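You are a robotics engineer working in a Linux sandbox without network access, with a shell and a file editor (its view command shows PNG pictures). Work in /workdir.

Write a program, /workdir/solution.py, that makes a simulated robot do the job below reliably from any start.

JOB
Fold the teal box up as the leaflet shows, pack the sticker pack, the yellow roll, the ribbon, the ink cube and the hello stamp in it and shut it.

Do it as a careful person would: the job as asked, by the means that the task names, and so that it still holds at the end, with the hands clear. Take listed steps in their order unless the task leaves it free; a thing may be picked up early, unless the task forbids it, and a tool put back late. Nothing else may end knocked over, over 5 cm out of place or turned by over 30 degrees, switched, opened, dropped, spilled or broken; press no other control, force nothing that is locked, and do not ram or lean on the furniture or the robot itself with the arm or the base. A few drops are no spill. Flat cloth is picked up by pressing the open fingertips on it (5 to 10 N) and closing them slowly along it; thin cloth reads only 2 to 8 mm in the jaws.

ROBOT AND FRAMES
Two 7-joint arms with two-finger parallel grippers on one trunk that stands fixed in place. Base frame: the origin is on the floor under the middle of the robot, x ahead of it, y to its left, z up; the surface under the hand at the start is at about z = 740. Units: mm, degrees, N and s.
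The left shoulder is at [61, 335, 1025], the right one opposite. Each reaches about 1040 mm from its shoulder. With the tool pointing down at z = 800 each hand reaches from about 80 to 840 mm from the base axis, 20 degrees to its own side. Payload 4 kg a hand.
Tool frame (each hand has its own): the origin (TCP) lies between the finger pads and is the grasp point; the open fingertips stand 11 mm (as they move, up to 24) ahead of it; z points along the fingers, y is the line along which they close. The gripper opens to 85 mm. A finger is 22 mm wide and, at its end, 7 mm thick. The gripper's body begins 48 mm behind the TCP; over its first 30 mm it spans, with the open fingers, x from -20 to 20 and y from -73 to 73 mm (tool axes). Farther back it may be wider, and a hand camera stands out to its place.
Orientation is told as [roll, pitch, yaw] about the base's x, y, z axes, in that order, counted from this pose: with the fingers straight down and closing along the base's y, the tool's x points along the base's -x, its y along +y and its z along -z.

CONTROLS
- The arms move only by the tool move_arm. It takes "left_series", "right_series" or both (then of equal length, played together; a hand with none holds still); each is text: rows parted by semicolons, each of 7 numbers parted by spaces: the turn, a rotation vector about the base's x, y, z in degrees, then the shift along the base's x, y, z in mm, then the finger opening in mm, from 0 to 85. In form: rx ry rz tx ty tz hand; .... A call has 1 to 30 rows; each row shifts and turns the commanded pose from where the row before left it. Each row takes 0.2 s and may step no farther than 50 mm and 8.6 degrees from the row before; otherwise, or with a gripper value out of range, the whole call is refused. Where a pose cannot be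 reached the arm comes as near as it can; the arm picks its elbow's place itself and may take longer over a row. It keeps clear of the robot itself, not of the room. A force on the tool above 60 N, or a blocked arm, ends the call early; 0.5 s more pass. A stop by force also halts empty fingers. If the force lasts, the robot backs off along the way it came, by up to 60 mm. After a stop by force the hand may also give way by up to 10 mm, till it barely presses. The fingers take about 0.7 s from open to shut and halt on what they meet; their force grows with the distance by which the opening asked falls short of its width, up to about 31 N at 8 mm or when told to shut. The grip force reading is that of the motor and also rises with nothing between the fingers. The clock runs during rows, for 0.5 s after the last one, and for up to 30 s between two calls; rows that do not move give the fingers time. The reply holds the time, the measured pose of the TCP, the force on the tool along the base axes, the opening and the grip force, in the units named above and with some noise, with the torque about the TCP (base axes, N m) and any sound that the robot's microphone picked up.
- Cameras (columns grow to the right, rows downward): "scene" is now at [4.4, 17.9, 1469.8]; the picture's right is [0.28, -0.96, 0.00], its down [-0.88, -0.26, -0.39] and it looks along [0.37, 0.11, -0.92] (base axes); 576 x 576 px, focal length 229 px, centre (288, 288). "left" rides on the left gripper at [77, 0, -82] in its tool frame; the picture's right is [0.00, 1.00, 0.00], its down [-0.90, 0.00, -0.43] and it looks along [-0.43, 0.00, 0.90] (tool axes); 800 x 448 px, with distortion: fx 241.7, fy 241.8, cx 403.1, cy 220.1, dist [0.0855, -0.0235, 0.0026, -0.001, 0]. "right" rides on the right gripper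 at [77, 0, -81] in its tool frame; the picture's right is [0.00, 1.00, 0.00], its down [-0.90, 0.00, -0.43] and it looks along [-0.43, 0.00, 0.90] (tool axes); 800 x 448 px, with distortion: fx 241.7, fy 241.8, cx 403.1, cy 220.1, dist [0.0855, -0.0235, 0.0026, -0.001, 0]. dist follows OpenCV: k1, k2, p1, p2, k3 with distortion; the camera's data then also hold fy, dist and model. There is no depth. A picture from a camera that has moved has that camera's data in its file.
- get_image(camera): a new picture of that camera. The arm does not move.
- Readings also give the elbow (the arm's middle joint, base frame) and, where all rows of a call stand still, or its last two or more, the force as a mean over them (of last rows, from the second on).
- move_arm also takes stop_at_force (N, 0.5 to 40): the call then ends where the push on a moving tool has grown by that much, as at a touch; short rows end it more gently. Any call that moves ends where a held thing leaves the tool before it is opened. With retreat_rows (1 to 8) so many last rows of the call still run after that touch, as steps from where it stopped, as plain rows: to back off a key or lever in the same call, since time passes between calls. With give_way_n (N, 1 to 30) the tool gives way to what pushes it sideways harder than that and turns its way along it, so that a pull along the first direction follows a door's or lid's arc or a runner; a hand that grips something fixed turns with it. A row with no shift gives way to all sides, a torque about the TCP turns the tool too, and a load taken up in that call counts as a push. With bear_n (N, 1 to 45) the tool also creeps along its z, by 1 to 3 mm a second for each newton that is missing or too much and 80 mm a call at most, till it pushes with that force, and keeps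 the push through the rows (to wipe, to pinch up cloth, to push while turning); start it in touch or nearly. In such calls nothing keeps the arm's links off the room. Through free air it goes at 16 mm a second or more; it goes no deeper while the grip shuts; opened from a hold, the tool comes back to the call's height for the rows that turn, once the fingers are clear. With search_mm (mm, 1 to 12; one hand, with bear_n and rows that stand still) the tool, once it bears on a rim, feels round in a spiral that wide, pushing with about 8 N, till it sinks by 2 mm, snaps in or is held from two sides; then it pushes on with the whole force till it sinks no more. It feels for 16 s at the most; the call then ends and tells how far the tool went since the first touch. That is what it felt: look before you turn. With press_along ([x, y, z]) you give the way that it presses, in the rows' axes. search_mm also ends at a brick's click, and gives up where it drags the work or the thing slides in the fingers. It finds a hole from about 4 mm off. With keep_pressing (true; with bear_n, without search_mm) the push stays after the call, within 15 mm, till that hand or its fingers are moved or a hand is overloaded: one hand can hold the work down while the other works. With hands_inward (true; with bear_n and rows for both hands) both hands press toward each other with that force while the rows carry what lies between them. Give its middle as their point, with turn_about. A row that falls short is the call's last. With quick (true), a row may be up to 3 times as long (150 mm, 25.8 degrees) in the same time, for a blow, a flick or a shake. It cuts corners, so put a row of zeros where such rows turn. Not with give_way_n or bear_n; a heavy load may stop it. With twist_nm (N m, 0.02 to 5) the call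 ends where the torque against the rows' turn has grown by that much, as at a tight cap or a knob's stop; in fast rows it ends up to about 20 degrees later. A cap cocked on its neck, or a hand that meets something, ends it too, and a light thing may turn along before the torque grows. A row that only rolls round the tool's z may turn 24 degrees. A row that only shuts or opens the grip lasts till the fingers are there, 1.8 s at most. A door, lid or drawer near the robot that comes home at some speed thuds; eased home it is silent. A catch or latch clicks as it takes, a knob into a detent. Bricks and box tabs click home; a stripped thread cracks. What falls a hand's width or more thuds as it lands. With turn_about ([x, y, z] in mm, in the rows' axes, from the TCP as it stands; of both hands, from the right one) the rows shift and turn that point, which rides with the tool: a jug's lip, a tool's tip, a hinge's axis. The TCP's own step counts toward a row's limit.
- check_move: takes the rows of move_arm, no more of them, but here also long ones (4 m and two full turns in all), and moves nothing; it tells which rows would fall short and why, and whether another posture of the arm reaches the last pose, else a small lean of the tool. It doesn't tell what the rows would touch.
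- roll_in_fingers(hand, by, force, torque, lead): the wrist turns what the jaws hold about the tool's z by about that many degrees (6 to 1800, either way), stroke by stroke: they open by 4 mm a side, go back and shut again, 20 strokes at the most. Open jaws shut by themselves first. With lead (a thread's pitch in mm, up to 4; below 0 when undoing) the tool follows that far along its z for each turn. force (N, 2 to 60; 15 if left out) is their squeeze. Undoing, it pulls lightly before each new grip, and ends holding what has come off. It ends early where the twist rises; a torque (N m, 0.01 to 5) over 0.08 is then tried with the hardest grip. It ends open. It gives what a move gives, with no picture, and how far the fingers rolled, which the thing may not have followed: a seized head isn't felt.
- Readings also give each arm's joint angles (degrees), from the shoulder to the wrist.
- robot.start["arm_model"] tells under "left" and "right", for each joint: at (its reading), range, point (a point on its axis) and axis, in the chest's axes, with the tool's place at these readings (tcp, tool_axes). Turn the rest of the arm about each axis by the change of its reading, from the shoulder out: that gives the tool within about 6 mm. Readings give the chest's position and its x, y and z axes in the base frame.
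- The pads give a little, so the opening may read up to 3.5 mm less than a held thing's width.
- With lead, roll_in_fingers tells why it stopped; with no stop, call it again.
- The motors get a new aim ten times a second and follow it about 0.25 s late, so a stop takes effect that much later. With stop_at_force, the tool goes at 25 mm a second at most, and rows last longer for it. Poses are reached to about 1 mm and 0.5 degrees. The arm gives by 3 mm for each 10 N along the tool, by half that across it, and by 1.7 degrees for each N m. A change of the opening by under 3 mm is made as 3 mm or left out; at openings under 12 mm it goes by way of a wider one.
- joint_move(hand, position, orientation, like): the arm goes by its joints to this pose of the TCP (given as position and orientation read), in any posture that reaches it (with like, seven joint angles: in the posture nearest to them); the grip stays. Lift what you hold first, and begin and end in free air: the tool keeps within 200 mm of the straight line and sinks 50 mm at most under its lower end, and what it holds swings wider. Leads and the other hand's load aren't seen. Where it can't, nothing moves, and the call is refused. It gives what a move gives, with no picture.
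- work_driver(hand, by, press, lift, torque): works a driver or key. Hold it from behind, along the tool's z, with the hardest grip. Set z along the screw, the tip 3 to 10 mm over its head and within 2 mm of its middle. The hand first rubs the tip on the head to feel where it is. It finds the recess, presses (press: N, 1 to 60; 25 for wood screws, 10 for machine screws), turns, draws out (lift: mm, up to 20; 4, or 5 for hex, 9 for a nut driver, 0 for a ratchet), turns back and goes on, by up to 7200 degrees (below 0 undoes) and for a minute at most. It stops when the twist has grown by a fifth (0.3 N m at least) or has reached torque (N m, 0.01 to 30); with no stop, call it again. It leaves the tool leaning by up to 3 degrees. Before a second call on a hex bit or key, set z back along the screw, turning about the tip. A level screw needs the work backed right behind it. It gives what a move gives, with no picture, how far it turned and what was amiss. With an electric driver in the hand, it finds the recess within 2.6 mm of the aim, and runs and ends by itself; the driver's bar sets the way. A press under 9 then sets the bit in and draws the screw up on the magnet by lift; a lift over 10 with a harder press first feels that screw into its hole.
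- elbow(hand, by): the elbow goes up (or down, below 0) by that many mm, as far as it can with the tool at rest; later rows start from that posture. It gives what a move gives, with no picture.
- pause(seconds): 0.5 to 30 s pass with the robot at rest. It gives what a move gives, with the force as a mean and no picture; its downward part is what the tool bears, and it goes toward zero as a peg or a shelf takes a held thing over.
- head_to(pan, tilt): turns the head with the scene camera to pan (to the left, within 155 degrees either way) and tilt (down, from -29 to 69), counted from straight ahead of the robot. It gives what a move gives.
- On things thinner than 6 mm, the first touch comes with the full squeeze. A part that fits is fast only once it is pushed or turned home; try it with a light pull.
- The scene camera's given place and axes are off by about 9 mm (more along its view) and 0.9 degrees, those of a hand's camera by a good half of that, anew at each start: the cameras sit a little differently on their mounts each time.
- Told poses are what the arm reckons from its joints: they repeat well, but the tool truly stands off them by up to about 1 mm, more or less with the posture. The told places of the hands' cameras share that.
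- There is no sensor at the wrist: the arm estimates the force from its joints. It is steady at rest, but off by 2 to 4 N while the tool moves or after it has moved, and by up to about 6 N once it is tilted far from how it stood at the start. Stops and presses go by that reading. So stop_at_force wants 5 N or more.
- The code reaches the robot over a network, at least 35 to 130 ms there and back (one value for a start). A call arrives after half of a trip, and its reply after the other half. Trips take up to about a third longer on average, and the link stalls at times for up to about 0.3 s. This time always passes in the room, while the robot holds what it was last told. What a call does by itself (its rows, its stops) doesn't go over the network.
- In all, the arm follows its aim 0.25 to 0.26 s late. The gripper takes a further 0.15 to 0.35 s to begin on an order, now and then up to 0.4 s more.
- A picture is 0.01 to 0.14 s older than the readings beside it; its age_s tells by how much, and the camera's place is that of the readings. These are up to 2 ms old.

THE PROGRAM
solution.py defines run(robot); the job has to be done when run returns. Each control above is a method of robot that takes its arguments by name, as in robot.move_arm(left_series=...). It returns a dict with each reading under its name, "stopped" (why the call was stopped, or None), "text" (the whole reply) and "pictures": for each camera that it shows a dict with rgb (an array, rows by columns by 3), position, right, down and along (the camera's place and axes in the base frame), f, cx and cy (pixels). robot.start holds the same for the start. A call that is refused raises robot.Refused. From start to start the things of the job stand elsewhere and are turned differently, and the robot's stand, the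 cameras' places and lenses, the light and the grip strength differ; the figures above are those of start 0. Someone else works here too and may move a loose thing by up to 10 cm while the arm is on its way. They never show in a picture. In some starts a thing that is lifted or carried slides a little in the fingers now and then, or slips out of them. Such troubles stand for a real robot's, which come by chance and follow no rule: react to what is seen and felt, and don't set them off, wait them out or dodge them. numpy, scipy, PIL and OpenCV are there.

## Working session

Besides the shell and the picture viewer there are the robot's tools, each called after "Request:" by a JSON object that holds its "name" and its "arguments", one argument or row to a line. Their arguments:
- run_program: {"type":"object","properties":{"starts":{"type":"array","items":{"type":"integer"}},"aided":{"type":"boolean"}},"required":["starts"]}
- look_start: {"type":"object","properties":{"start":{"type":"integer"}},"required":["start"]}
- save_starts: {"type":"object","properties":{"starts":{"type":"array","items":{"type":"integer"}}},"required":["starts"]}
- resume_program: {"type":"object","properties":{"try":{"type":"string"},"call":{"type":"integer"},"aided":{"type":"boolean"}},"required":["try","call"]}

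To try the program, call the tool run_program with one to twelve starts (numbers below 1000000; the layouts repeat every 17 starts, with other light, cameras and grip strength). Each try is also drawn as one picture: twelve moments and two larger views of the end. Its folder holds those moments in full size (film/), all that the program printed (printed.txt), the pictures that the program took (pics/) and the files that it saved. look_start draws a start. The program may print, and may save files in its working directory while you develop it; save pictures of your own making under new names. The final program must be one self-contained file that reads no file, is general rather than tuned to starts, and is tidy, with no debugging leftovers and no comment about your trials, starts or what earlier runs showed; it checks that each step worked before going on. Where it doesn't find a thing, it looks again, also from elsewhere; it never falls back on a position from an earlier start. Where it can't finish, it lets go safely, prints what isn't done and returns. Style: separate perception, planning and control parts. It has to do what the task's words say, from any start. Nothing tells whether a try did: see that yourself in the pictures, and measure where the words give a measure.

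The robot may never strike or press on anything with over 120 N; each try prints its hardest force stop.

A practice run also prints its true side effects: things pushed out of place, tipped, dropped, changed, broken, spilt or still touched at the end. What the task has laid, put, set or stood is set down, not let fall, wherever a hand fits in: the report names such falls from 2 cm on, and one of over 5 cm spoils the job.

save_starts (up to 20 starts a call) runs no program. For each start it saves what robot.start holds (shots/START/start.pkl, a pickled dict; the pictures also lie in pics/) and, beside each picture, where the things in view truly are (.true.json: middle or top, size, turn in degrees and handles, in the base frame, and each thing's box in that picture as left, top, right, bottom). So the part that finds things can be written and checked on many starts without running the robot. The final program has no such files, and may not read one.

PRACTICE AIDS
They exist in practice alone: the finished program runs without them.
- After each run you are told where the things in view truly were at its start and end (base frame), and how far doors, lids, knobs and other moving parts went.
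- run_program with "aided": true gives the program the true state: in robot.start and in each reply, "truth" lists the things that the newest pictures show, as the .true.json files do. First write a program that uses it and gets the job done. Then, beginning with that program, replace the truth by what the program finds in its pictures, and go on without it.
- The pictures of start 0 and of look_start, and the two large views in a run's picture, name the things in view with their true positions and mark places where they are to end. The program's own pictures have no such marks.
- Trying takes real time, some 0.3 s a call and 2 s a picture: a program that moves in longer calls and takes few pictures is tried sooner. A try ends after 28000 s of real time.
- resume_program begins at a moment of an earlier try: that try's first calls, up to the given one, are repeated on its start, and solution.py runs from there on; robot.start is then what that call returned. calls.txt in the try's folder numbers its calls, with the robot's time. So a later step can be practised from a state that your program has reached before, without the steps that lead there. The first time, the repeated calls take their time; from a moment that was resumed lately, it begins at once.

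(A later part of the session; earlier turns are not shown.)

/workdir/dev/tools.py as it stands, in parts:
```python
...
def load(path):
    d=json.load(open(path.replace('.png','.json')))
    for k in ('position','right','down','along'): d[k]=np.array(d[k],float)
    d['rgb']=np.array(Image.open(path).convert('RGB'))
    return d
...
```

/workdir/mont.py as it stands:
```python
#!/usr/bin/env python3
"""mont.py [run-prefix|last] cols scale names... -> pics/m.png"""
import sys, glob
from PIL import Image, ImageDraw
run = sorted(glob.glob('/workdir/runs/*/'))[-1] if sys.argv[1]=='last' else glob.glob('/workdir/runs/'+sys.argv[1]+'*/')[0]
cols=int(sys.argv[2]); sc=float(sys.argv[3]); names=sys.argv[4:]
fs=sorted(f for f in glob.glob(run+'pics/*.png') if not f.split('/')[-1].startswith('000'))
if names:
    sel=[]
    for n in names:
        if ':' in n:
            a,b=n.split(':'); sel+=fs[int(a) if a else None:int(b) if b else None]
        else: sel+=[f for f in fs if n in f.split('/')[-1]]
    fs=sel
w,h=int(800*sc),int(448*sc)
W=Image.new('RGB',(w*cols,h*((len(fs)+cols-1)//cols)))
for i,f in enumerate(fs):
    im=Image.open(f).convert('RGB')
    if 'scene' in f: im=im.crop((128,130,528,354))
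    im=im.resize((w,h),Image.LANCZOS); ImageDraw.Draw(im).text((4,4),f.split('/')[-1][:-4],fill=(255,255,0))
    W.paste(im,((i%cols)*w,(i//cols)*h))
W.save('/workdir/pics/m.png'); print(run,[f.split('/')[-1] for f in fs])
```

Request:
{"name": "run_program", "arguments": {
  "starts": [6,10,4,8,3,11],
  "aided": true
}}

```text
start 6: the program ran to its end; ended at 24 s after 20 calls; force stops 1, the hardest at 60 N; side effects: none; picture: runs/042_start6/film.png
truly, at the start (base frame, mm): teal box middle [420.0, -298.0, 741.0], turned 169.0 degrees; sticker pack middle [594.0, -22.0, 748.0], turned -63.0 degrees; teal box inside top [420.0, -300.0, 743.0], turned 169.0 degrees; yellow roll middle [438.0, 22.0, 751.0], turned -90.0 degrees; ribbon middle [494.0, -78.0, 749.0], turned -168.0 degrees; ink cube middle [692.0, 46.0, 749.0], turned 15.0 degrees; hello stamp middle [509.0, 117.0, 750.0], turned 163.0 degrees; new roller middle [500.0, 180.0, 754.0], turned -90.0 degrees; black thumb nut middle [550.0, 300.0, 867.0], turned -90.0 degrees; white drive gear middle [550.0, 300.0, 853.0], turned -90.0 degrees; orange collar middle [550.0, 300.0, 841.0], turned -90.0 degrees; ball bearing middle [550.0, 300.0, 829.0], turned -90.0 degrees; teal box left side middle [527.0, -319.0, 741.0], turned to 0.0 degrees (shut 90.0, open 0.0); brass sleeve middle [550.0, 300.0, 815.0], turned -90.0 degrees; teal box left front ear middle [547.0, -214.0, 741.0], turned to -0.0 degrees (shut 90.0, open 0.0); green guide wheel middle [550.0, 300.0, 801.0], turned -90.0 degrees
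truly, at the end (base frame, mm): teal box middle [424.0, -317.0, 741.0], turned 170.0 degrees; sticker pack middle [594.0, -22.0, 748.0], turned -63.0 degrees; teal box inside top [423.0, -318.0, 743.0], turned 170.0 degrees; yellow roll middle [438.0, 22.0, 751.0], turned -90.0 degrees; ribbon middle [494.0, -78.0, 749.0], turned -168.0 degrees; ink cube middle [692.0, 46.0, 749.0], turned 15.0 degrees; hello stamp middle [509.0, 117.0, 750.0], turned 163.0 degrees; teal box back wall middle [406.0, -419.0, 741.0], turned to -0.0 degrees (shut 90.0, open 0.0); teal box left back ear middle [513.0, -438.0, 742.0], turned to 0.4 degrees (shut 90.0, open 0.0); teal box left side middle [531.0, -336.0, 742.0], turned to 0.3 degrees (shut 90.0, open 0.0); teal box lid middle [388.0, -517.0, 741.0], turned to 0.0 degrees (shut 90.0, open 0.0); teal box left lid wing middle [485.0, -537.0, 742.0], turned to 0.2 degrees (shut 90.0, open 0.0); teal box right back ear middle [298.0, -400.0, 742.0], turned to 0.3 degrees (shut 90.0, open 0.0); teal box right side middle [316.0, -297.0, 742.0], turned to 0.4 degrees (shut 90.0, open 0.0); teal box front wall middle [442.0, -214.0, 742.0], turned to 0.3 degrees (shut 90.0, open 0.0); teal box left front ear middle [550.0, -230.0, 742.0], turned to 0.2 degrees (shut 90.0, open 0.0)
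truly, parts that move: teal box left side turns from 90 (shut) to 0 (open) degrees: 0 at the start, 0 to 0.3 on the way, 0.3 at the end; teal box left front ear turns from 90 (shut) to 0 (open) degrees: -0 at the start, -0 to 0.2 on the way, 0.2 at the end; teal box inner wall turns from 90 (shut) to 0 (open) degrees: 0 at the start, 0 to 0 on the way, 0 at the end; teal box wall top turns from 90 (shut) to 0 (open) degrees: -0 at the start, -0 to -0 on the way, -0 at the end; teal box lid turns from 90 (shut) to 0 (open) degrees: 0 at the start, 0 to 0 on the way, 0 at the end; teal box front wall turns from 90 (shut) to 0 (open) degrees: -0 at the start, -0 to 0.4 on the way, 0.3 at the end; teal box back wall turns from 90 (shut) to 0 (open) degrees: -0 at the start, -0 to 0.1 on the way, -0 at the end; teal box right lid wing turns from 90 (shut) to 0 (open) degrees: 0 at the start, 0 to 0.1 on the way, 0.1 at the end
LOOK #2 6s  box=420,-298,741/169/0
LOOK #3 8s  box=420,-298,741/169/0
LOOK #5 13s  box=420,-298,741/169/0
LOOK #6 15s  box=420,-298,741/169/0
LOOK #8 21s  box=420,-298,741/169/0
LOOK #9 23s  box=420,-298,741/169/0
LOOK #12 31s  box=420,-298,741/169/0
press #15 t=18.2 r p [  0.1 -49.5  13.2] F [-5.5 -1.7 33.9] w 85.6 lag [ -0.1  -0.5 -12.7]
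  ! 17 stopped in row 3 (right hand): the force on the tool passed its limit at 60 N (the readings are from after the stop); the commanded pose is now the measured one ['stops so far: 1, the hardest at 60 N']
drag #17 t=20.6 r p [-40.2 -37.7  13.3] F [1.6 0.1 2.9] w 86.0 lag [0. 0. 0.]
  ! 18  ['stops so far: 1, the hardest at 60 N']
  ! 19  ['stops so far: 1, the hardest at 60 N']
LOOK #20 47s  box=424,-317,741/170/0
wanted 455 -338.0 real 47.087238788604736 Fri Dec 25 11:58:53 2026

start 10: the program crashed; ended at 3 s after 1 calls; force stops 0; side effects: none; picture: runs/042_start10/film.png
truly, at the start (base frame, mm): teal box middle [504.0, -100.0, 741.0], turned 147.0 degrees; sticker pack middle [374.0, 97.0, 748.0], turned -100.0 degrees; teal box inside top [503.0, -101.0, 743.0], turned 147.0 degrees; yellow roll middle [621.0, 199.0, 751.0], turned 55.0 degrees; ribbon middle [515.0, 188.0, 749.0], turned -36.0 degrees; ink cube middle [587.0, 317.0, 749.0], turned -132.0 degrees; hello stamp middle [439.0, 265.0, 750.0], turned 104.0 degrees; black thumb nut middle [550.0, 450.0, 867.0], turned -90.0 degrees; white drive gear middle [550.0, 450.0, 853.0], turned -90.0 degrees; orange collar middle [550.0, 450.0, 841.0], turned -90.0 degrees; ball bearing middle [550.0, 450.0, 829.0], turned -90.0 degrees; brass sleeve middle [550.0, 450.0, 815.0], turned -90.0 degrees; green guide wheel middle [550.0, 450.0, 801.0], turned -90.0 degrees; worn roller middle [550.0, 450.0, 782.0], turned -90.0 degrees; new roller middle [500.0, 330.0, 754.0], turned -90.0 degrees; scrap tray middle [420.0, 575.0, 752.0], turned -90.0 degrees
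truly, at the end (base frame, mm): teal box middle [504.0, -100.0, 741.0], turned 147.0 degrees; sticker pack middle [374.0, 97.0, 748.0], turned -100.0 degrees; teal box inside top [503.0, -101.0, 743.0], turned 147.0 degrees; yellow roll middle [621.0, 199.0, 751.0], turned 55.0 degrees; ribbon middle [515.0, 188.0, 749.0], turned -36.0 degrees; ink cube middle [587.0, 317.0, 749.0], turned -132.0 degrees; hello stamp middle [439.0, 265.0, 750.0], turned 104.0 degrees; new roller middle [500.0, 330.0, 754.0], turned -90.0 degrees; teal box inner wall middle [589.0, 31.0, 741.0], turned to 0.0 degrees (shut 90.0, open 0.0); teal box right front ear middle [471.0, 49.0, 741.0], turned to -0.0 degrees (shut 90.0, open 0.0); black thumb nut middle [550.0, 450.0, 867.0], turned -90.0 degrees; teal box back wall middle [447.0, -187.0, 741.0], turned to -0.0 degrees (shut 90.0, open 0.0); white drive gear middle [550.0, 450.0, 853.0], turned -90.0 degrees; teal box wall top middle [575.0, 9.0, 741.0], turned to -0.0 degrees (shut 90.0, open 0.0); ball bearing middle [550.0, 450.0, 829.0], turned -90.0 degrees; teal box right back ear middle [356.0, -127.0, 741.0], turned to 0.0 degrees (shut 90.0, open 0.0)
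truly, parts that move: teal box inner wall turns from 90 (shut) to 0 (open) degrees: 0 at the start, 0 to 0 on the way, 0 at the end; teal box right front ear turns from 90 (shut) to 0 (open) degrees: -0 at the start, -0 to -0 on the way, -0 at the end; teal box back wall turns from 90 (shut) to 0 (open) degrees: -0 at the start, -0 to -0 on the way, -0 at the end; teal box wall top turns from 90 (shut) to 0 (open) degrees: -0 at the start, -0 to -0 on the way, -0 at the end; teal box right back ear turns from 90 (shut) to 0 (open) degrees: 0 at the start, 0 to 0 on the way, 0 at the end
  ! 1  ['left hand out of reach, approached as far as the arm can: row 6 (row 6: joint 6, 7 at its end (1 is at the shoulder); short by 3.0 mm and 1.0 degrees)']
Traceback (most recent call last):
  File "solution.py", line 399, in run
    c.move(left=[(V(0,150,z), (yaw,0,0), 0), STILL], right=[(V(0,-170,z), (-yaw,0,0), 0), STILL])
    ~~~~~~^^^^^^^^^^^^^^^^^^^^^^^^^^^^^^^^^^^^^^^^^^^^^^^^^^^^^^^^^^^^^^^^^^^^^^^^^^^^^^^^^^^^^^^
  File "solution.py", line 98, in move
    if 'out of reach' in s.last['text']: raise RuntimeError('short')
                                         ^^^^^^^^^^^^^^^^^^^^^^^^^^^
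RuntimeError: short

start 4: the program ran to its end; ended at 24 s after 20 calls; force stops 1, the hardest at 60 N; side effects: none; picture: runs/042_start4/film.png
truly, at the start (base frame, mm): teal box middle [334.0, -246.0, 741.0], turned 174.0 degrees; sticker pack middle [455.0, 145.0, 748.0], turned -26.0 degrees; teal box inside top [334.0, -247.0, 743.0], turned 174.0 degrees; yellow roll middle [429.0, -4.0, 751.0], turned -74.0 degrees; ribbon middle [294.0, 213.0, 749.0], turned 107.0 degrees; ink cube middle [487.0, 256.0, 749.0], turned -124.0 degrees; hello stamp middle [365.0, 143.0, 750.0], turned -179.0 degrees; black thumb nut middle [450.0, 400.0, 867.0], turned -90.0 degrees; white drive gear middle [450.0, 400.0, 853.0], turned -90.0 degrees; ball bearing middle [450.0, 400.0, 829.0], turned -90.0 degrees; brass sleeve middle [450.0, 400.0, 815.0], turned -90.0 degrees; green guide wheel middle [450.0, 400.0, 801.0], turned -90.0 degrees; new roller middle [400.0, 280.0, 754.0], turned -90.0 degrees; worn roller middle [450.0, 400.0, 782.0], turned -90.0 degrees; teal box left front ear middle [453.0, -150.0, 741.0], turned to -0.0 degrees (shut 90.0, open 0.0); teal box leaflet middle [659.0, -166.0, 873.0], turned -84.0 degrees
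truly, at the end (base frame, mm): teal box middle [341.0, -263.0, 742.0], turned 175.0 degrees; sticker pack middle [455.0, 145.0, 748.0], turned -26.0 degrees; teal box inside top [341.0, -265.0, 743.0], turned 175.0 degrees; yellow roll middle [429.0, -4.0, 751.0], turned -74.0 degrees; ribbon middle [294.0, 213.0, 749.0], turned 107.0 degrees; ink cube middle [487.0, 256.0, 749.0], turned -124.0 degrees; hello stamp middle [365.0, 143.0, 750.0], turned -179.0 degrees; teal box back wall middle [333.0, -367.0, 742.0], turned to -0.0 degrees (shut 90.0, open 0.0); teal box left back ear middle [441.0, -375.0, 742.0], turned to 0.9 degrees (shut 90.0, open 0.0); teal box left side middle [450.0, -272.0, 742.0], turned to 0.6 degrees (shut 90.0, open 0.0); teal box lid middle [325.0, -466.0, 741.0], turned to 0.0 degrees (shut 90.0, open 0.0); teal box right back ear middle [224.0, -358.0, 742.0], turned to 0.4 degrees (shut 90.0, open 0.0); teal box left lid wing middle [424.0, -477.0, 742.0], turned to 0.5 degrees (shut 90.0, open 0.0); teal box right side middle [232.0, -255.0, 742.0], turned to 0.6 degrees (shut 90.0, open 0.0); teal box front wall middle [349.0, -159.0, 742.0], turned to 0.5 degrees (shut 90.0, open 0.0); teal box right lid wing middle [226.0, -461.0, 742.0], turned to 0.2 degrees (shut 90.0, open 0.0)
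truly, parts that move: teal box left front ear turns from 90 (shut) to 0 (open) degrees: -0 at the start, -0 to -0 on the way, -0 at the end; teal box inner wall turns from 90 (shut) to 0 (open) degrees: 0 at the start, 0 to 0 on the way, 0 at the end; teal box wall top turns from 90 (shut) to 0 (open) degrees: -0 at the start, -0 to -0 on the way, -0 at the end; teal box lid turns from 90 (shut) to 0 (open) degrees: 0 at the start, 0 to 0 on the way, 0 at the end; teal box front wall turns from 90 (shut) to 0 (open) degrees: -0 at the start, -0 to 0.6 on the way, 0.5 at the end; teal box back wall turns from 90 (shut) to 0 (open) degrees: -0 at the start, -0 to 0.1 on the way, -0 at the end; teal box right lid wing turns from 90 (shut) to 0 (open) degrees: 0 at the start, 0 to 0.2 on the way, 0.2 at the end; teal box left lid wing turns from 90 (shut) to 0 (open) degrees: 0 at the start, 0 to 0.5 on the way, 0.5 at the end
LOOK #2 5s  box=334,-246,741/174/0
LOOK #3 7s  box=334,-246,741/174/0
LOOK #5 14s  box=334,-246,741/174/0
LOOK #6 15s  box=334,-246,741/174/0
LOOK #8 21s  box=334,-246,741/174/0
LOOK #9 23s  box=334,-246,741/174/0
LOOK #12 31s  box=334,-246,741/174/0
press #15 t=18.3 r p [ -0.4 -50.2  12.9] F [-4.2 -1.4 37.2] w 85.5 lag [  0.4   0.2 -12.4]
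  ! 17 stopped in row 4 (right hand): the force on the tool passed its limit at 60 N (the readings are from after the stop); the commanded pose is now the measured one ['stops so far: 1, the hardest at 60 N']
drag #17 t=20.8 r p [-27.2 -42.5  13.2] F [ 0.3 -0.3  0.9] w 85.5 lag [0. 0. 0.]
  ! 18  ['stops so far: 1, the hardest at 60 N']
  ! 19  ['stops so far: 1, the hardest at 60 N']
LOOK #20 47s  box=341,-263,742/175/0 Fbe=0.9
wanted 365 -286.0 real 46.84836149215698 Fri Dec 25 11:58:53 2026

start 8: the program ran to its end; ended at 25 s after 21 calls; force stops 0; side effects: none; picture: runs/042_start8/film.png
truly, at the start (base frame, mm): teal box middle [396.0, -181.0, 741.0], turned 154.0 degrees; sticker pack middle [339.0, 145.0, 748.0], turned 164.0 degrees; teal box inside top [395.0, -183.0, 743.0], turned 154.0 degrees; yellow roll middle [640.0, 68.0, 751.0], turned -149.0 degrees; ribbon middle [535.0, 94.0, 749.0], turned -159.0 degrees; ink cube middle [298.0, 14.0, 749.0], turned -171.0 degrees; hello stamp middle [398.0, 58.0, 750.0], turned -44.0 degrees; black thumb nut middle [500.0, 400.0, 867.0], turned -90.0 degrees; white drive gear middle [500.0, 400.0, 853.0], turned -90.0 degrees; orange collar middle [500.0, 400.0, 841.0], turned -90.0 degrees; ball bearing middle [500.0, 400.0, 829.0], turned -90.0 degrees; brass sleeve middle [500.0, 400.0, 815.0], turned -90.0 degrees; teal box left side middle [493.0, -230.0, 741.0], turned to 0.0 degrees (shut 90.0, open 0.0); new roller middle [450.0, 280.0, 754.0], turned -90.0 degrees; green guide wheel middle [500.0, 400.0, 801.0], turned -90.0 degrees; teal box left front ear middle [541.0, -134.0, 741.0], turned to -0.0 degrees (shut 90.0, open 0.0)
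truly, at the end (base frame, mm): teal box middle [409.0, -205.0, 741.0], turned 158.0 degrees; sticker pack middle [339.0, 145.0, 748.0], turned 164.0 degrees; teal box inside top [408.0, -206.0, 743.0], turned 158.0 degrees; yellow roll middle [640.0, 68.0, 751.0], turned -149.0 degrees; ribbon middle [535.0, 94.0, 749.0], turned -159.0 degrees; ink cube middle [298.0, 14.0, 749.0], turned -171.0 degrees; hello stamp middle [398.0, 58.0, 750.0], turned -44.0 degrees; teal box back wall middle [369.0, -301.0, 742.0], turned to 0.0 degrees (shut 90.0, open 0.0); teal box left back ear middle [470.0, -342.0, 742.0], turned to 0.6 degrees (shut 90.0, open 0.0); teal box left side middle [510.0, -246.0, 742.0], turned to 0.6 degrees (shut 90.0, open 0.0); teal box right back ear middle [269.0, -260.0, 742.0], turned to 0.3 degrees (shut 90.0, open 0.0); teal box lid middle [332.0, -393.0, 742.0], turned to -0.0 degrees (shut 90.0, open 0.0); teal box right side middle [307.0, -164.0, 742.0], turned to 0.5 degrees (shut 90.0, open 0.0); teal box left lid wing middle [422.0, -433.0, 742.0], turned to 0.3 degrees (shut 90.0, open 0.0); teal box front wall middle [448.0, -108.0, 742.0], turned to 0.2 degrees (shut 90.0, open 0.0); teal box right lid wing middle [239.0, -358.0, 742.0], turned to 0.1 degrees (shut 90.0, open 0.0)
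truly, parts that move: teal box left side turns from 90 (shut) to 0 (open) degrees: 0 at the start, 0 to 0.6 on the way, 0.6 at the end; teal box left front ear turns from 90 (shut) to 0 (open) degrees: -0 at the start, -0 to -0 on the way, -0 at the end; teal box inner wall turns from 90 (shut) to 0 (open) degrees: 0 at the start, 0 to 0 on the way, 0 at the end; teal box wall top turns from 90 (shut) to 0 (open) degrees: -0 at the start, -0 to -0 on the way, -0 at the end; teal box lid turns from 90 (shut) to 0 (open) degrees: -0 at the start, -0 to 0.1 on the way, -0 at the end; teal box front wall turns from 90 (shut) to 0 (open) degrees: -0 at the start, -0 to 0.3 on the way, 0.2 at the end; teal box back wall turns from 90 (shut) to 0 (open) degrees: -0 at the start, -0 to 0.1 on the way, 0 at the end; teal box left lid wing turns from 90 (shut) to 0 (open) degrees: 0 at the start, 0 to 0.3 on the way, 0.3 at the end
LOOK #2 5s  box=396,-181,741/154/0
LOOK #3 8s  box=396,-181,741/154/0
LOOK #5 13s  box=396,-181,741/154/0
LOOK #6 15s  box=396,-181,741/154/0
LOOK #8 21s  box=396,-181,741/154/0
LOOK #9 23s  box=396,-181,741/154/0
LOOK #12 29s  box=396,-181,741/154/0
press #15 t=18.7 r p [ -0.  -50.2  13.1] F [-5.1 -1.5 33.7] w 85.7 lag [  0.    0.2 -12.6]
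drag #17 t=21.8 r p [ -3.6 -47.3  11.5] F [-11.4   6.3  30.7] w 87.6 lag [  3.6  -2.7 -11. ]
  ! 18 stopped in row 4 (right hand): the held thing left the tool; the commanded pose is now the measured one []
after stop #18 t=23.0 l p [105.  272.6 200.1] F [1.6 0.2 0.2] w 0.0 lag [0. 0. 0.]
after stop #18 t=23.0 r p [ -0.3 -50.8  24.8] F [-1.6  1.  -0.5] w 84.7 lag [0. 0. 0.]
LOOK #21 48s  box=409,-205,741/158/0
wanted 405 -221.0 real 48.31853890419006 Fri Dec 25 11:59:24 2026

start 3: the program ran to its end; ended at 25 s after 21 calls; force stops 0; side effects: none; picture: runs/042_start3/film.png
truly, at the start (base frame, mm): teal box middle [471.0, -214.0, 741.0], turned -165.0 degrees; sticker pack middle [488.0, 25.0, 748.0], turned -169.0 degrees; teal box inside top [471.0, -215.0, 743.0], turned -165.0 degrees; yellow roll middle [493.0, 201.0, 751.0], turned -1.0 degrees; ribbon middle [436.0, 119.0, 749.0], turned 14.0 degrees; ink cube middle [354.0, 125.0, 749.0], turned -91.0 degrees; hello stamp middle [602.0, 125.0, 750.0], turned -156.0 degrees; black thumb nut middle [550.0, 400.0, 867.0], turned -90.0 degrees; white drive gear middle [550.0, 400.0, 853.0], turned -90.0 degrees; orange collar middle [550.0, 400.0, 841.0], turned -90.0 degrees; ball bearing middle [550.0, 400.0, 829.0], turned -90.0 degrees; brass sleeve middle [550.0, 400.0, 815.0], turned -90.0 degrees; green guide wheel middle [550.0, 400.0, 801.0], turned -90.0 degrees; new roller middle [500.0, 280.0, 754.0], turned -90.0 degrees; worn roller middle [550.0, 400.0, 782.0], turned -90.0 degrees; teal box front wall middle [443.0, -113.0, 741.0], turned to -0.0 degrees (shut 90.0, open 0.0)
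truly, at the end (base frame, mm): teal box middle [455.0, -238.0, 741.0], turned -168.0 degrees; sticker pack middle [488.0, 25.0, 748.0], turned -169.0 degrees; teal box inside top [456.0, -239.0, 743.0], turned -168.0 degrees; yellow roll middle [493.0, 201.0, 751.0], turned -1.0 degrees; ribbon middle [436.0, 119.0, 749.0], turned 14.0 degrees; ink cube middle [354.0, 125.0, 749.0], turned -91.0 degrees; hello stamp middle [602.0, 125.0, 750.0], turned -156.0 degrees; teal box back wall middle [478.0, -339.0, 741.0], turned to 0.0 degrees (shut 90.0, open 0.0); teal box right back ear middle [371.0, -362.0, 742.0], turned to 0.7 degrees (shut 90.0, open 0.0); teal box right side middle [349.0, -261.0, 742.0], turned to 0.4 degrees (shut 90.0, open 0.0); teal box left back ear middle [584.0, -315.0, 742.0], turned to 0.4 degrees (shut 90.0, open 0.0); teal box lid middle [499.0, -436.0, 741.0], turned to -0.0 degrees (shut 90.0, open 0.0); teal box left side middle [562.0, -214.0, 742.0], turned to 0.6 degrees (shut 90.0, open 0.0); teal box right lid wing middle [403.0, -460.0, 742.0], turned to 0.3 degrees (shut 90.0, open 0.0); teal box front wall middle [433.0, -136.0, 742.0], turned to 0.1 degrees (shut 90.0, open 0.0); teal box left lid wing middle [597.0, -418.0, 742.0], turned to 0.3 degrees (shut 90.0, open 0.0)
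truly, parts that move: teal box front wall turns from 90 (shut) to 0 (open) degrees: -0 at the start, -0 to 0.3 on the way, 0.1 at the end; teal box inner wall turns from 90 (shut) to 0 (open) degrees: 0 at the start, 0 to 0 on the way, 0 at the end; teal box wall top turns from 90 (shut) to 0 (open) degrees: -0 at the start, -0 to -0 on the way, -0 at the end; teal box lid turns from 90 (shut) to 0 (open) degrees: 0 at the start, 0 to 0.1 on the way, -0 at the end; teal box back wall turns from 90 (shut) to 0 (open) degrees: -0 at the start, -0 to 0.1 on the way, 0 at the end; teal box left lid wing turns from 90 (shut) to 0 (open) degrees: 0 at the start, 0 to 0.3 on the way, 0.3 at the end; teal box right lid wing turns from 90 (shut) to 0 (open) degrees: 0 at the start, 0 to 0.3 on the way, 0.3 at the end; teal box left front ear turns from 90 (shut) to 0 (open) degrees: -0 at the start, -0 to -0 on the way, -0 at the end
LOOK #2 6s  box=471,-214,741/-165/0
LOOK #3 8s  box=471,-214,741/-165/0
LOOK #5 14s  box=471,-214,741/-165/0
LOOK #6 15s  box=471,-214,741/-165/0
LOOK #8 21s  box=471,-214,741/-165/0
LOOK #9 23s  box=471,-214,741/-165/0
LOOK #12 30s  box=471,-214,741/-165/0
press #15 t=18.7 r p [  1.2 -49.3  13.2] F [-6.6  0.1 27. ] w 85.7 lag [ -1.2  -0.7 -12.7]
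drag #17 t=21.8 r p [  8.7 -47.8  11.2] F [ 5.8  2.5 19.9] w 88.0 lag [ -8.7  -2.2 -10.7]
  ! 18 stopped in row 4 (right hand): the held thing left the tool; the commanded pose is now the measured one []
after stop #18 t=23.0 l p [-51.1 291.5 200.5] F [0.7 0.6 1.1] w 0.0 lag [0. 0. 0.]
after stop #18 t=23.0 r p [  0.2 -49.1  26.4] F [0.3 0.  0.3] w 85.3 lag [0. 0. 0.]
LOOK #21 48s  box=455,-238,741/-168/0 Nbe=0.7
wanted 455 -254.0 real 48.39667987823486 Fri Dec 25 11:58:53 2026

start 11: the program crashed; ended at 3 s after 1 calls; force stops 0; side effects: none; picture: runs/042_start11/film.png
truly, at the start (base frame, mm): teal box middle [414.0, -60.0, 741.0], turned -179.0 degrees; sticker pack middle [435.0, 315.0, 748.0], turned 164.0 degrees; teal box inside top [414.0, -61.0, 743.0], turned -179.0 degrees; yellow roll middle [379.0, 221.0, 751.0], turned 50.0 degrees; ribbon middle [534.0, 251.0, 749.0], turned -29.0 degrees; ink cube middle [320.0, 315.0, 749.0], turned 119.0 degrees; hello stamp middle [255.0, 129.0, 750.0], turned 14.0 degrees; black thumb nut middle [450.0, 500.0, 867.0], turned -90.0 degrees; white drive gear middle [450.0, 500.0, 853.0], turned -90.0 degrees; feed spindle leaflet middle [679.0, 500.0, 873.0], turned -90.0 degrees; brass sleeve middle [450.0, 500.0, 815.0], turned -90.0 degrees; green guide wheel middle [450.0, 500.0, 801.0], turned -90.0 degrees; worn roller middle [450.0, 500.0, 782.0], turned -90.0 degrees; teal box right side middle [305.0, -63.0, 741.0], turned to 0.0 degrees (shut 90.0, open 0.0); teal box front wall middle [411.0, 44.0, 741.0], turned to -0.0 degrees (shut 90.0, open 0.0); teal box right front ear middle [302.0, 44.0, 741.0], turned to -0.0 degrees (shut 90.0, open 0.0)
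truly, at the end (base frame, mm): teal box middle [414.0, -60.0, 741.0], turned -179.0 degrees; sticker pack middle [435.0, 315.0, 748.0], turned 164.0 degrees; teal box inside top [414.0, -61.0, 743.0], turned -179.0 degrees; yellow roll middle [379.0, 221.0, 751.0], turned 50.0 degrees; ribbon middle [534.0, 251.0, 749.0], turned -29.0 degrees; hello stamp middle [255.0, 129.0, 750.0], turned 14.0 degrees; teal box back wall middle [417.0, -164.0, 741.0], turned to -0.0 degrees (shut 90.0, open 0.0); teal box lid middle [419.0, -263.0, 741.0], turned to 0.0 degrees (shut 90.0, open 0.0); teal box right back ear middle [308.0, -166.0, 741.0], turned to 0.0 degrees (shut 90.0, open 0.0); teal box right lid wing middle [320.0, -268.0, 741.0], turned to 0.0 degrees (shut 90.0, open 0.0); teal box left back ear middle [525.0, -161.0, 741.0], turned to 0.0 degrees (shut 90.0, open 0.0); new roller middle [400.0, 380.0, 754.0], turned -90.0 degrees; teal box left lid wing middle [518.0, -263.0, 741.0], turned to 0.0 degrees (shut 90.0, open 0.0); teal box right side middle [305.0, -63.0, 741.0], turned to 0.0 degrees (shut 90.0, open 0.0); black thumb nut middle [450.0, 500.0, 867.0], turned -90.0 degrees; white drive gear middle [450.0, 500.0, 853.0], turned -90.0 degrees
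truly, parts that move: teal box right side turns from 90 (shut) to 0 (open) degrees: 0 at the start, 0 to 0 on the way, 0 at the end; teal box front wall turns from 90 (shut) to 0 (open) degrees: -0 at the start, -0 to -0 on the way, -0 at the end; teal box right front ear turns from 90 (shut) to 0 (open) degrees: -0 at the start, -0 to -0 on the way, -0 at the end; teal box back wall turns from 90 (shut) to 0 (open) degrees: -0 at the start, -0 to -0 on the way, -0 at the end; teal box lid turns from 90 (shut) to 0 (open) degrees: 0 at the start, 0 to 0 on the way, 0 at the end; teal box right back ear turns from 90 (shut) to 0 (open) degrees: 0 at the start, 0 to 0 on the way, 0 at the end; teal box right lid wing turns from 90 (shut) to 0 (open) degrees: 0 at the start, 0 to 0 on the way, 0 at the end; teal box left back ear turns from 90 (shut) to 0 (open) degrees: 0 at the start, 0 to 0 on the way, 0 at the end
  ! 1  ['left hand out of reach, approached as far as the arm can: row 9 (row 9: joint 6, 7 at its end (1 is at the shoulder); short by 36.0 mm and 7.0 degrees)']
Traceback (most recent call last):
  File "solution.py", line 399, in run
    c.move(left=[(V(0,150,z), (yaw,0,0), 0), STILL], right=[(V(0,-170,z), (-yaw,0,0), 0), STILL])
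    ~~~~~~^^^^^^^^^^^^^^^^^^^^^^^^^^^^^^^^^^^^^^^^^^^^^^^^^^^^^^^^^^^^^^^^^^^^^^^^^^^^^^^^^^^^^^^
  File "solution.py", line 98, in move
    if 'out of reach' in s.last['text']: raise RuntimeError('short')
                                         ^^^^^^^^^^^^^^^^^^^^^^^^^^^
RuntimeError: short
```

```bash
cd /workdir; for d in $(ls -d runs/* | tail -6); do echo $d; tail -5 $d/printed.txt | cut -c1-200; done
```

```text
runs/042_start10
    ~~~~~~^^^^^^^^^^^^^^^^^^^^^^^^^^^^^^^^^^^^^^^^^^^^^^^^^^^^^^^^^^^^^^^^^^^^^^^^^^^^^^^^^^^^^^^
  File "solution.py", line 98, in move
    if 'out of reach' in s.last['text']: raise RuntimeError('short')
                                         ^^^^^^^^^^^^^^^^^^^^^^^^^^^
RuntimeError: short
runs/042_start11
    ~~~~~~^^^^^^^^^^^^^^^^^^^^^^^^^^^^^^^^^^^^^^^^^^^^^^^^^^^^^^^^^^^^^^^^^^^^^^^^^^^^^^^^^^^^^^^
  File "solution.py", line 98, in move
    if 'out of reach' in s.last['text']: raise RuntimeError('short')
                                         ^^^^^^^^^^^^^^^^^^^^^^^^^^^
RuntimeError: short
runs/042_start3
  ! 18 stopped in row 4 (right hand): the held thing left the tool; the commanded pose is now the measured one []
after stop #18 t=23.0 l p [-51.1 291.5 200.5] F [0.7 0.6 1.1] w 0.0 lag [0. 0. 0.]
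after stop #18 t=23.0 r p [  0.2 -49.1  26.4] F [0.3 0.  0.3] w 85.3 lag [0. 0. 0.]
LOOK #21 48s  box=455,-238,741/-168/0 Nbe=0.7
wanted 455 -254.0 real 48.39667987823486 Fri Dec 25 11:58:53 2026
runs/042_start4
drag #17 t=20.8 r p [-27.2 -42.5  13.2] F [ 0.3 -0.3  0.9] w 85.5 lag [0. 0. 0.]
  ! 18  ['stops so far: 1, the hardest at 60 N']
  ! 19  ['stops so far: 1, the hardest at 60 N']
LOOK #20 47s  box=341,-263,742/175/0 Fbe=0.9
wanted 365 -286.0 real 46.84836149215698 Fri Dec 25 11:58:53 2026
runs/042_start6
drag #17 t=20.6 r p [-40.2 -37.7  13.3] F [1.6 0.1 2.9] w 86.0 lag [0. 0. 0.]
  ! 18  ['stops so far: 1, the hardest at 60 N']
  ! 19  ['stops so far: 1, the hardest at 60 N']
LOOK #20 47s  box=424,-317,741/170/0
wanted 455 -338.0 real 47.087238788604736 Fri Dec 25 11:58:53 2026
runs/042_start8
  ! 18 stopped in row 4 (right hand): the held thing left the tool; the commanded pose is now the measured one []
after stop #18 t=23.0 l p [105.  272.6 200.1] F [1.6 0.2 0.2] w 0.0 lag [0. 0. 0.]
after stop #18 t=23.0 r p [ -0.3 -50.8  24.8] F [-1.6  1.  -0.5] w 84.7 lag [0. 0. 0.]
LOOK #21 48s  box=409,-205,741/158/0
wanted 405 -221.0 real 48.31853890419006 Fri Dec 25 11:59:24 2026
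```

```bash
cd /workdir; python3 - <<'EOF'
import pickle, numpy as np
for n in range(17):
    s=pickle.load(open(f'shots/{n}/start.pkl','rb'))
    if n==0:
        print(s.keys()); print(s['arm_model']['left']); print({k:v for k,v in s['pictures']['scene'].items() if k!='rgb'}); print({k:v for k,v in s['pictures']['left'].items() if k!='rgb'})
    print(n, np.round(s['left_position']).astype(int), np.round(s['left_joint angles']).astype(int), np.round(s['right_position']).astype(int), np.round(s['right_joint angles']).astype(int), s['head pan, tilt'], s['left_orientation'])
EOF
```

```text
dict_keys(['stopped', 'text', 'time', 'left_position', 'left_orientation', 'left_ft_force', 'left_moment', 'left_width', 'left_gripper_force', 'left_joint angles', 'left_elbow', 'right_position', 'right_orientation', 'right_ft_force', 'right_moment', 'right_width', 'right_gripper_force', 'right_joint angles', 'right_elbow', 'chest position', 'chest axes', 'head pan, tilt', 'pictures', 'arm_model'])
{'at': [8.61, 19.25, 26.01, 94.38, -8.92, 68.48, -160.58], 'range': [[-175.0, 175.0], [-126.0, 126.0], [-175.0, 175.0], [2.0, 145.0], [-175.0, 175.0], [-117.0, 117.0], [-175.0, 175.0]], 'point': [[60.0, 330.0, -128.4], [60.8, 335.3, 0.0], [130.3, 331.2, 198.6], [200.7, 314.8, 396.3], [385.2, 373.2, 318.8], [478.2, 405.8, 279.9], [478.1, 405.7, 112.4]], 'axis': [[0.0, 0.0, -1.0], [0.1497, 0.9887, 0.0], [0.3259, -0.0494, 0.9441], [-0.2748, 0.9506, 0.1446], [0.877, 0.3094, -0.3675], [-0.3326, 0.9431, 0.0003], [-0.0008, 0.0001, -1.0]], 'slides': [False, False, False, False, False, False, False], 'tcp': [478.0, 405.7, -29.6], 'tool_axes': [[-1.0, -0.0002, 0.0008], [-0.0002, 1.0, 0.0001], [-0.0008, 0.0001, -1.0]]}
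{'position': array([   4.4,   17.9, 1469.8]), 'right': array([ 0.2843, -0.9587,  0.    ]), 'down': array([-0.8833, -0.2619, -0.3888]), 'along': array([ 0.3728,  0.1105, -0.9213]), 'f': 229.0, 'cx': 288.0, 'cy': 288.0, 'age_s': 0.016}
{'position': array([ 401.4,  405.3, 1077.1]), 'right': array([ 0.0016,  1.    , -0.0021]), 'down': array([ 9.034e-01, -6.000e-04,  4.287e-01]), 'along': array([ 0.4287, -0.0027, -0.9034]), 'f': 241.7, 'cx': 403.1, 'cy': 220.1, 'fy': 241.8, 'dist': array([ 0.0855, -0.0235,  0.0026, -0.001 ,  0.    ]), 'model': 'radial', 'age_s': 0.017}
0 [478 406 995] [   9   19   26   94   -9   68 -161] [ 528 -127 1024] [  3  33 -37  72  20  81 142] [16.5, 67.1] [0.0, 0.0, 0.0]
1 [ 512  183 1026] [ -8  30 -42  79  20  79 145] [ 490 -236  983] [-20  29 -49  91  23  70 147] [-18.1, 68.0] [-0.1, -0.1, 0.1]
2 [518 166 994] [ -8  34 -47  80  25  76 140] [ 494 -228 1067] [-24  31 -64  78  28  87 142] [-1.2, 50.1] [0.0, -0.1, 0.1]
3 [ 466  280 1040] [-40  32 -76  89  32  83 142] [ 435 -147 1076] [ -3  19 -40  83  12  83 142] [-3.2, 57.9] [0.0, -0.1, -0.1]
4 [ 480  254 1036] [-35  43 -87  86  43  90 130] [ 448 -105 1034] [ 11  22 -28  84  11  77 140] [-12.1, 68.8] [0.0, 0.0, 0.0]
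5 [ 507  196 1037] [-11  29 -46  79  21  80 146] [ 438 -138 1045] [  0  21 -38  86  13  78 141] [-8.9, 62.1] [0.0, -0.1, 0.1]
6 [537  79 975] [ 15  37 -24  71  15  75 142] [ 525 -294 1009] [-29  34 -58  83  29  79 150] [-6.3, 62.3] [0.0, 0.1, 0.1]
7 [ 479  257 1019] [-24  25 -49  89  19  75 152] [ 513 -179  988] [ -9  33 -46  83  24  74 141] [-4.8, 65.8] [0.0, -0.1, 0.0]
8 [491 233 996] [-23  31 -56  89  27  74 143] [ 505 -202  987] [-15  33 -51  86  26  74 141] [-20.1, 68.8] [0.1, 0.0, 0.0]
9 [485 245 991] [-27  32 -60  91  28  74 142] [ 492 -233 1071] [-26  31 -66  79  28  88 142] [-8.8, 59.0] [0.0, 0.0, 0.0]
10 [508 436 988] [  27   35   68   89  -33   78 -135] [ 447 -107 1061] [ 12  21 -26  80   9  81 142] [3.7, 57.0] [-0.2, -0.1, 0.0]
11 [556 521 988] [   2   37   43   74  -24   79 -140] [ 374  -43 1020] [ 37  18  -7  90   2  72 135] [5.4, 55.7] [0.0, 0.0, 0.1]
12 [494 226 997] [-20  30 -52  88  24  74 145] [ 484 -250  992] [-24  28 -52  92  23  72 148] [-9.7, 63.4] [0.0, 0.0, 0.0]
13 [ 470  272 1056] [-37  32 -75  86  31  86 142] [ 516 -170 1019] [ -6  31 -44  78  21  79 143] [-0.2, 61.5] [0.0, -0.1, -0.1]
14 [501 211 996] [-14  29 -45  86  21  73 146] [ 509 -191 1038] [ -8  28 -41  78  18  80 147] [-11.4, 59.0] [0.0, -0.1, 0.0]
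15 [ 490  233 1042] [ -9  22 -32  84  12  78 157] [ 494 -226 1041] [-25  33 -66  82  30  84 140] [-4.5, 56.3] [0.0, 0.0, 0.0]
16 [ 520  157 1000] [  3  30 -28  79  14  74 148] [ 480 -255 1059] [-33  34 -75  83  32  87 139] [-12.9, 59.2] [0.0, 0.0, 0.0]
```

```bash
cd /workdir; ls runs/042_start3/pics | grep png | tr '\n' ' '; cat runs/042_start3/pics/002_left.json 2>/dev/null || cat $(ls runs/042_start3/pics/*left.json | tail -1); ./mont.py 042_start3 3 0.66
```

```text
000_left.png 000_right.png 000_scene.png 002_left.png 003_right.png 006_left.png 007_right.png 009_left.png 010_right.png 013_right.png 014_scene.png 025_right.png {"position": [452.3, -144.1, 991.7], "right": [-0.9665, -0.2567, -0.0007], "down": [-0.2315, 0.8707, 0.4339], "along": [-0.1108, 0.4195, -0.901], "f": 241.7, "cx": 403.1, "cy": 220.1, "fy": 241.8, "dist": [0.0855, -0.0235, 0.0026, -0.001, 0], "model": "radial", "age_s": 0.092}/workdir/runs/042_start3/ ['002_left.png', '003_right.png', '006_left.png', '007_right.png', '009_left.png', '010_right.png', '013_right.png', '014_scene.png', '025_right.png']
```

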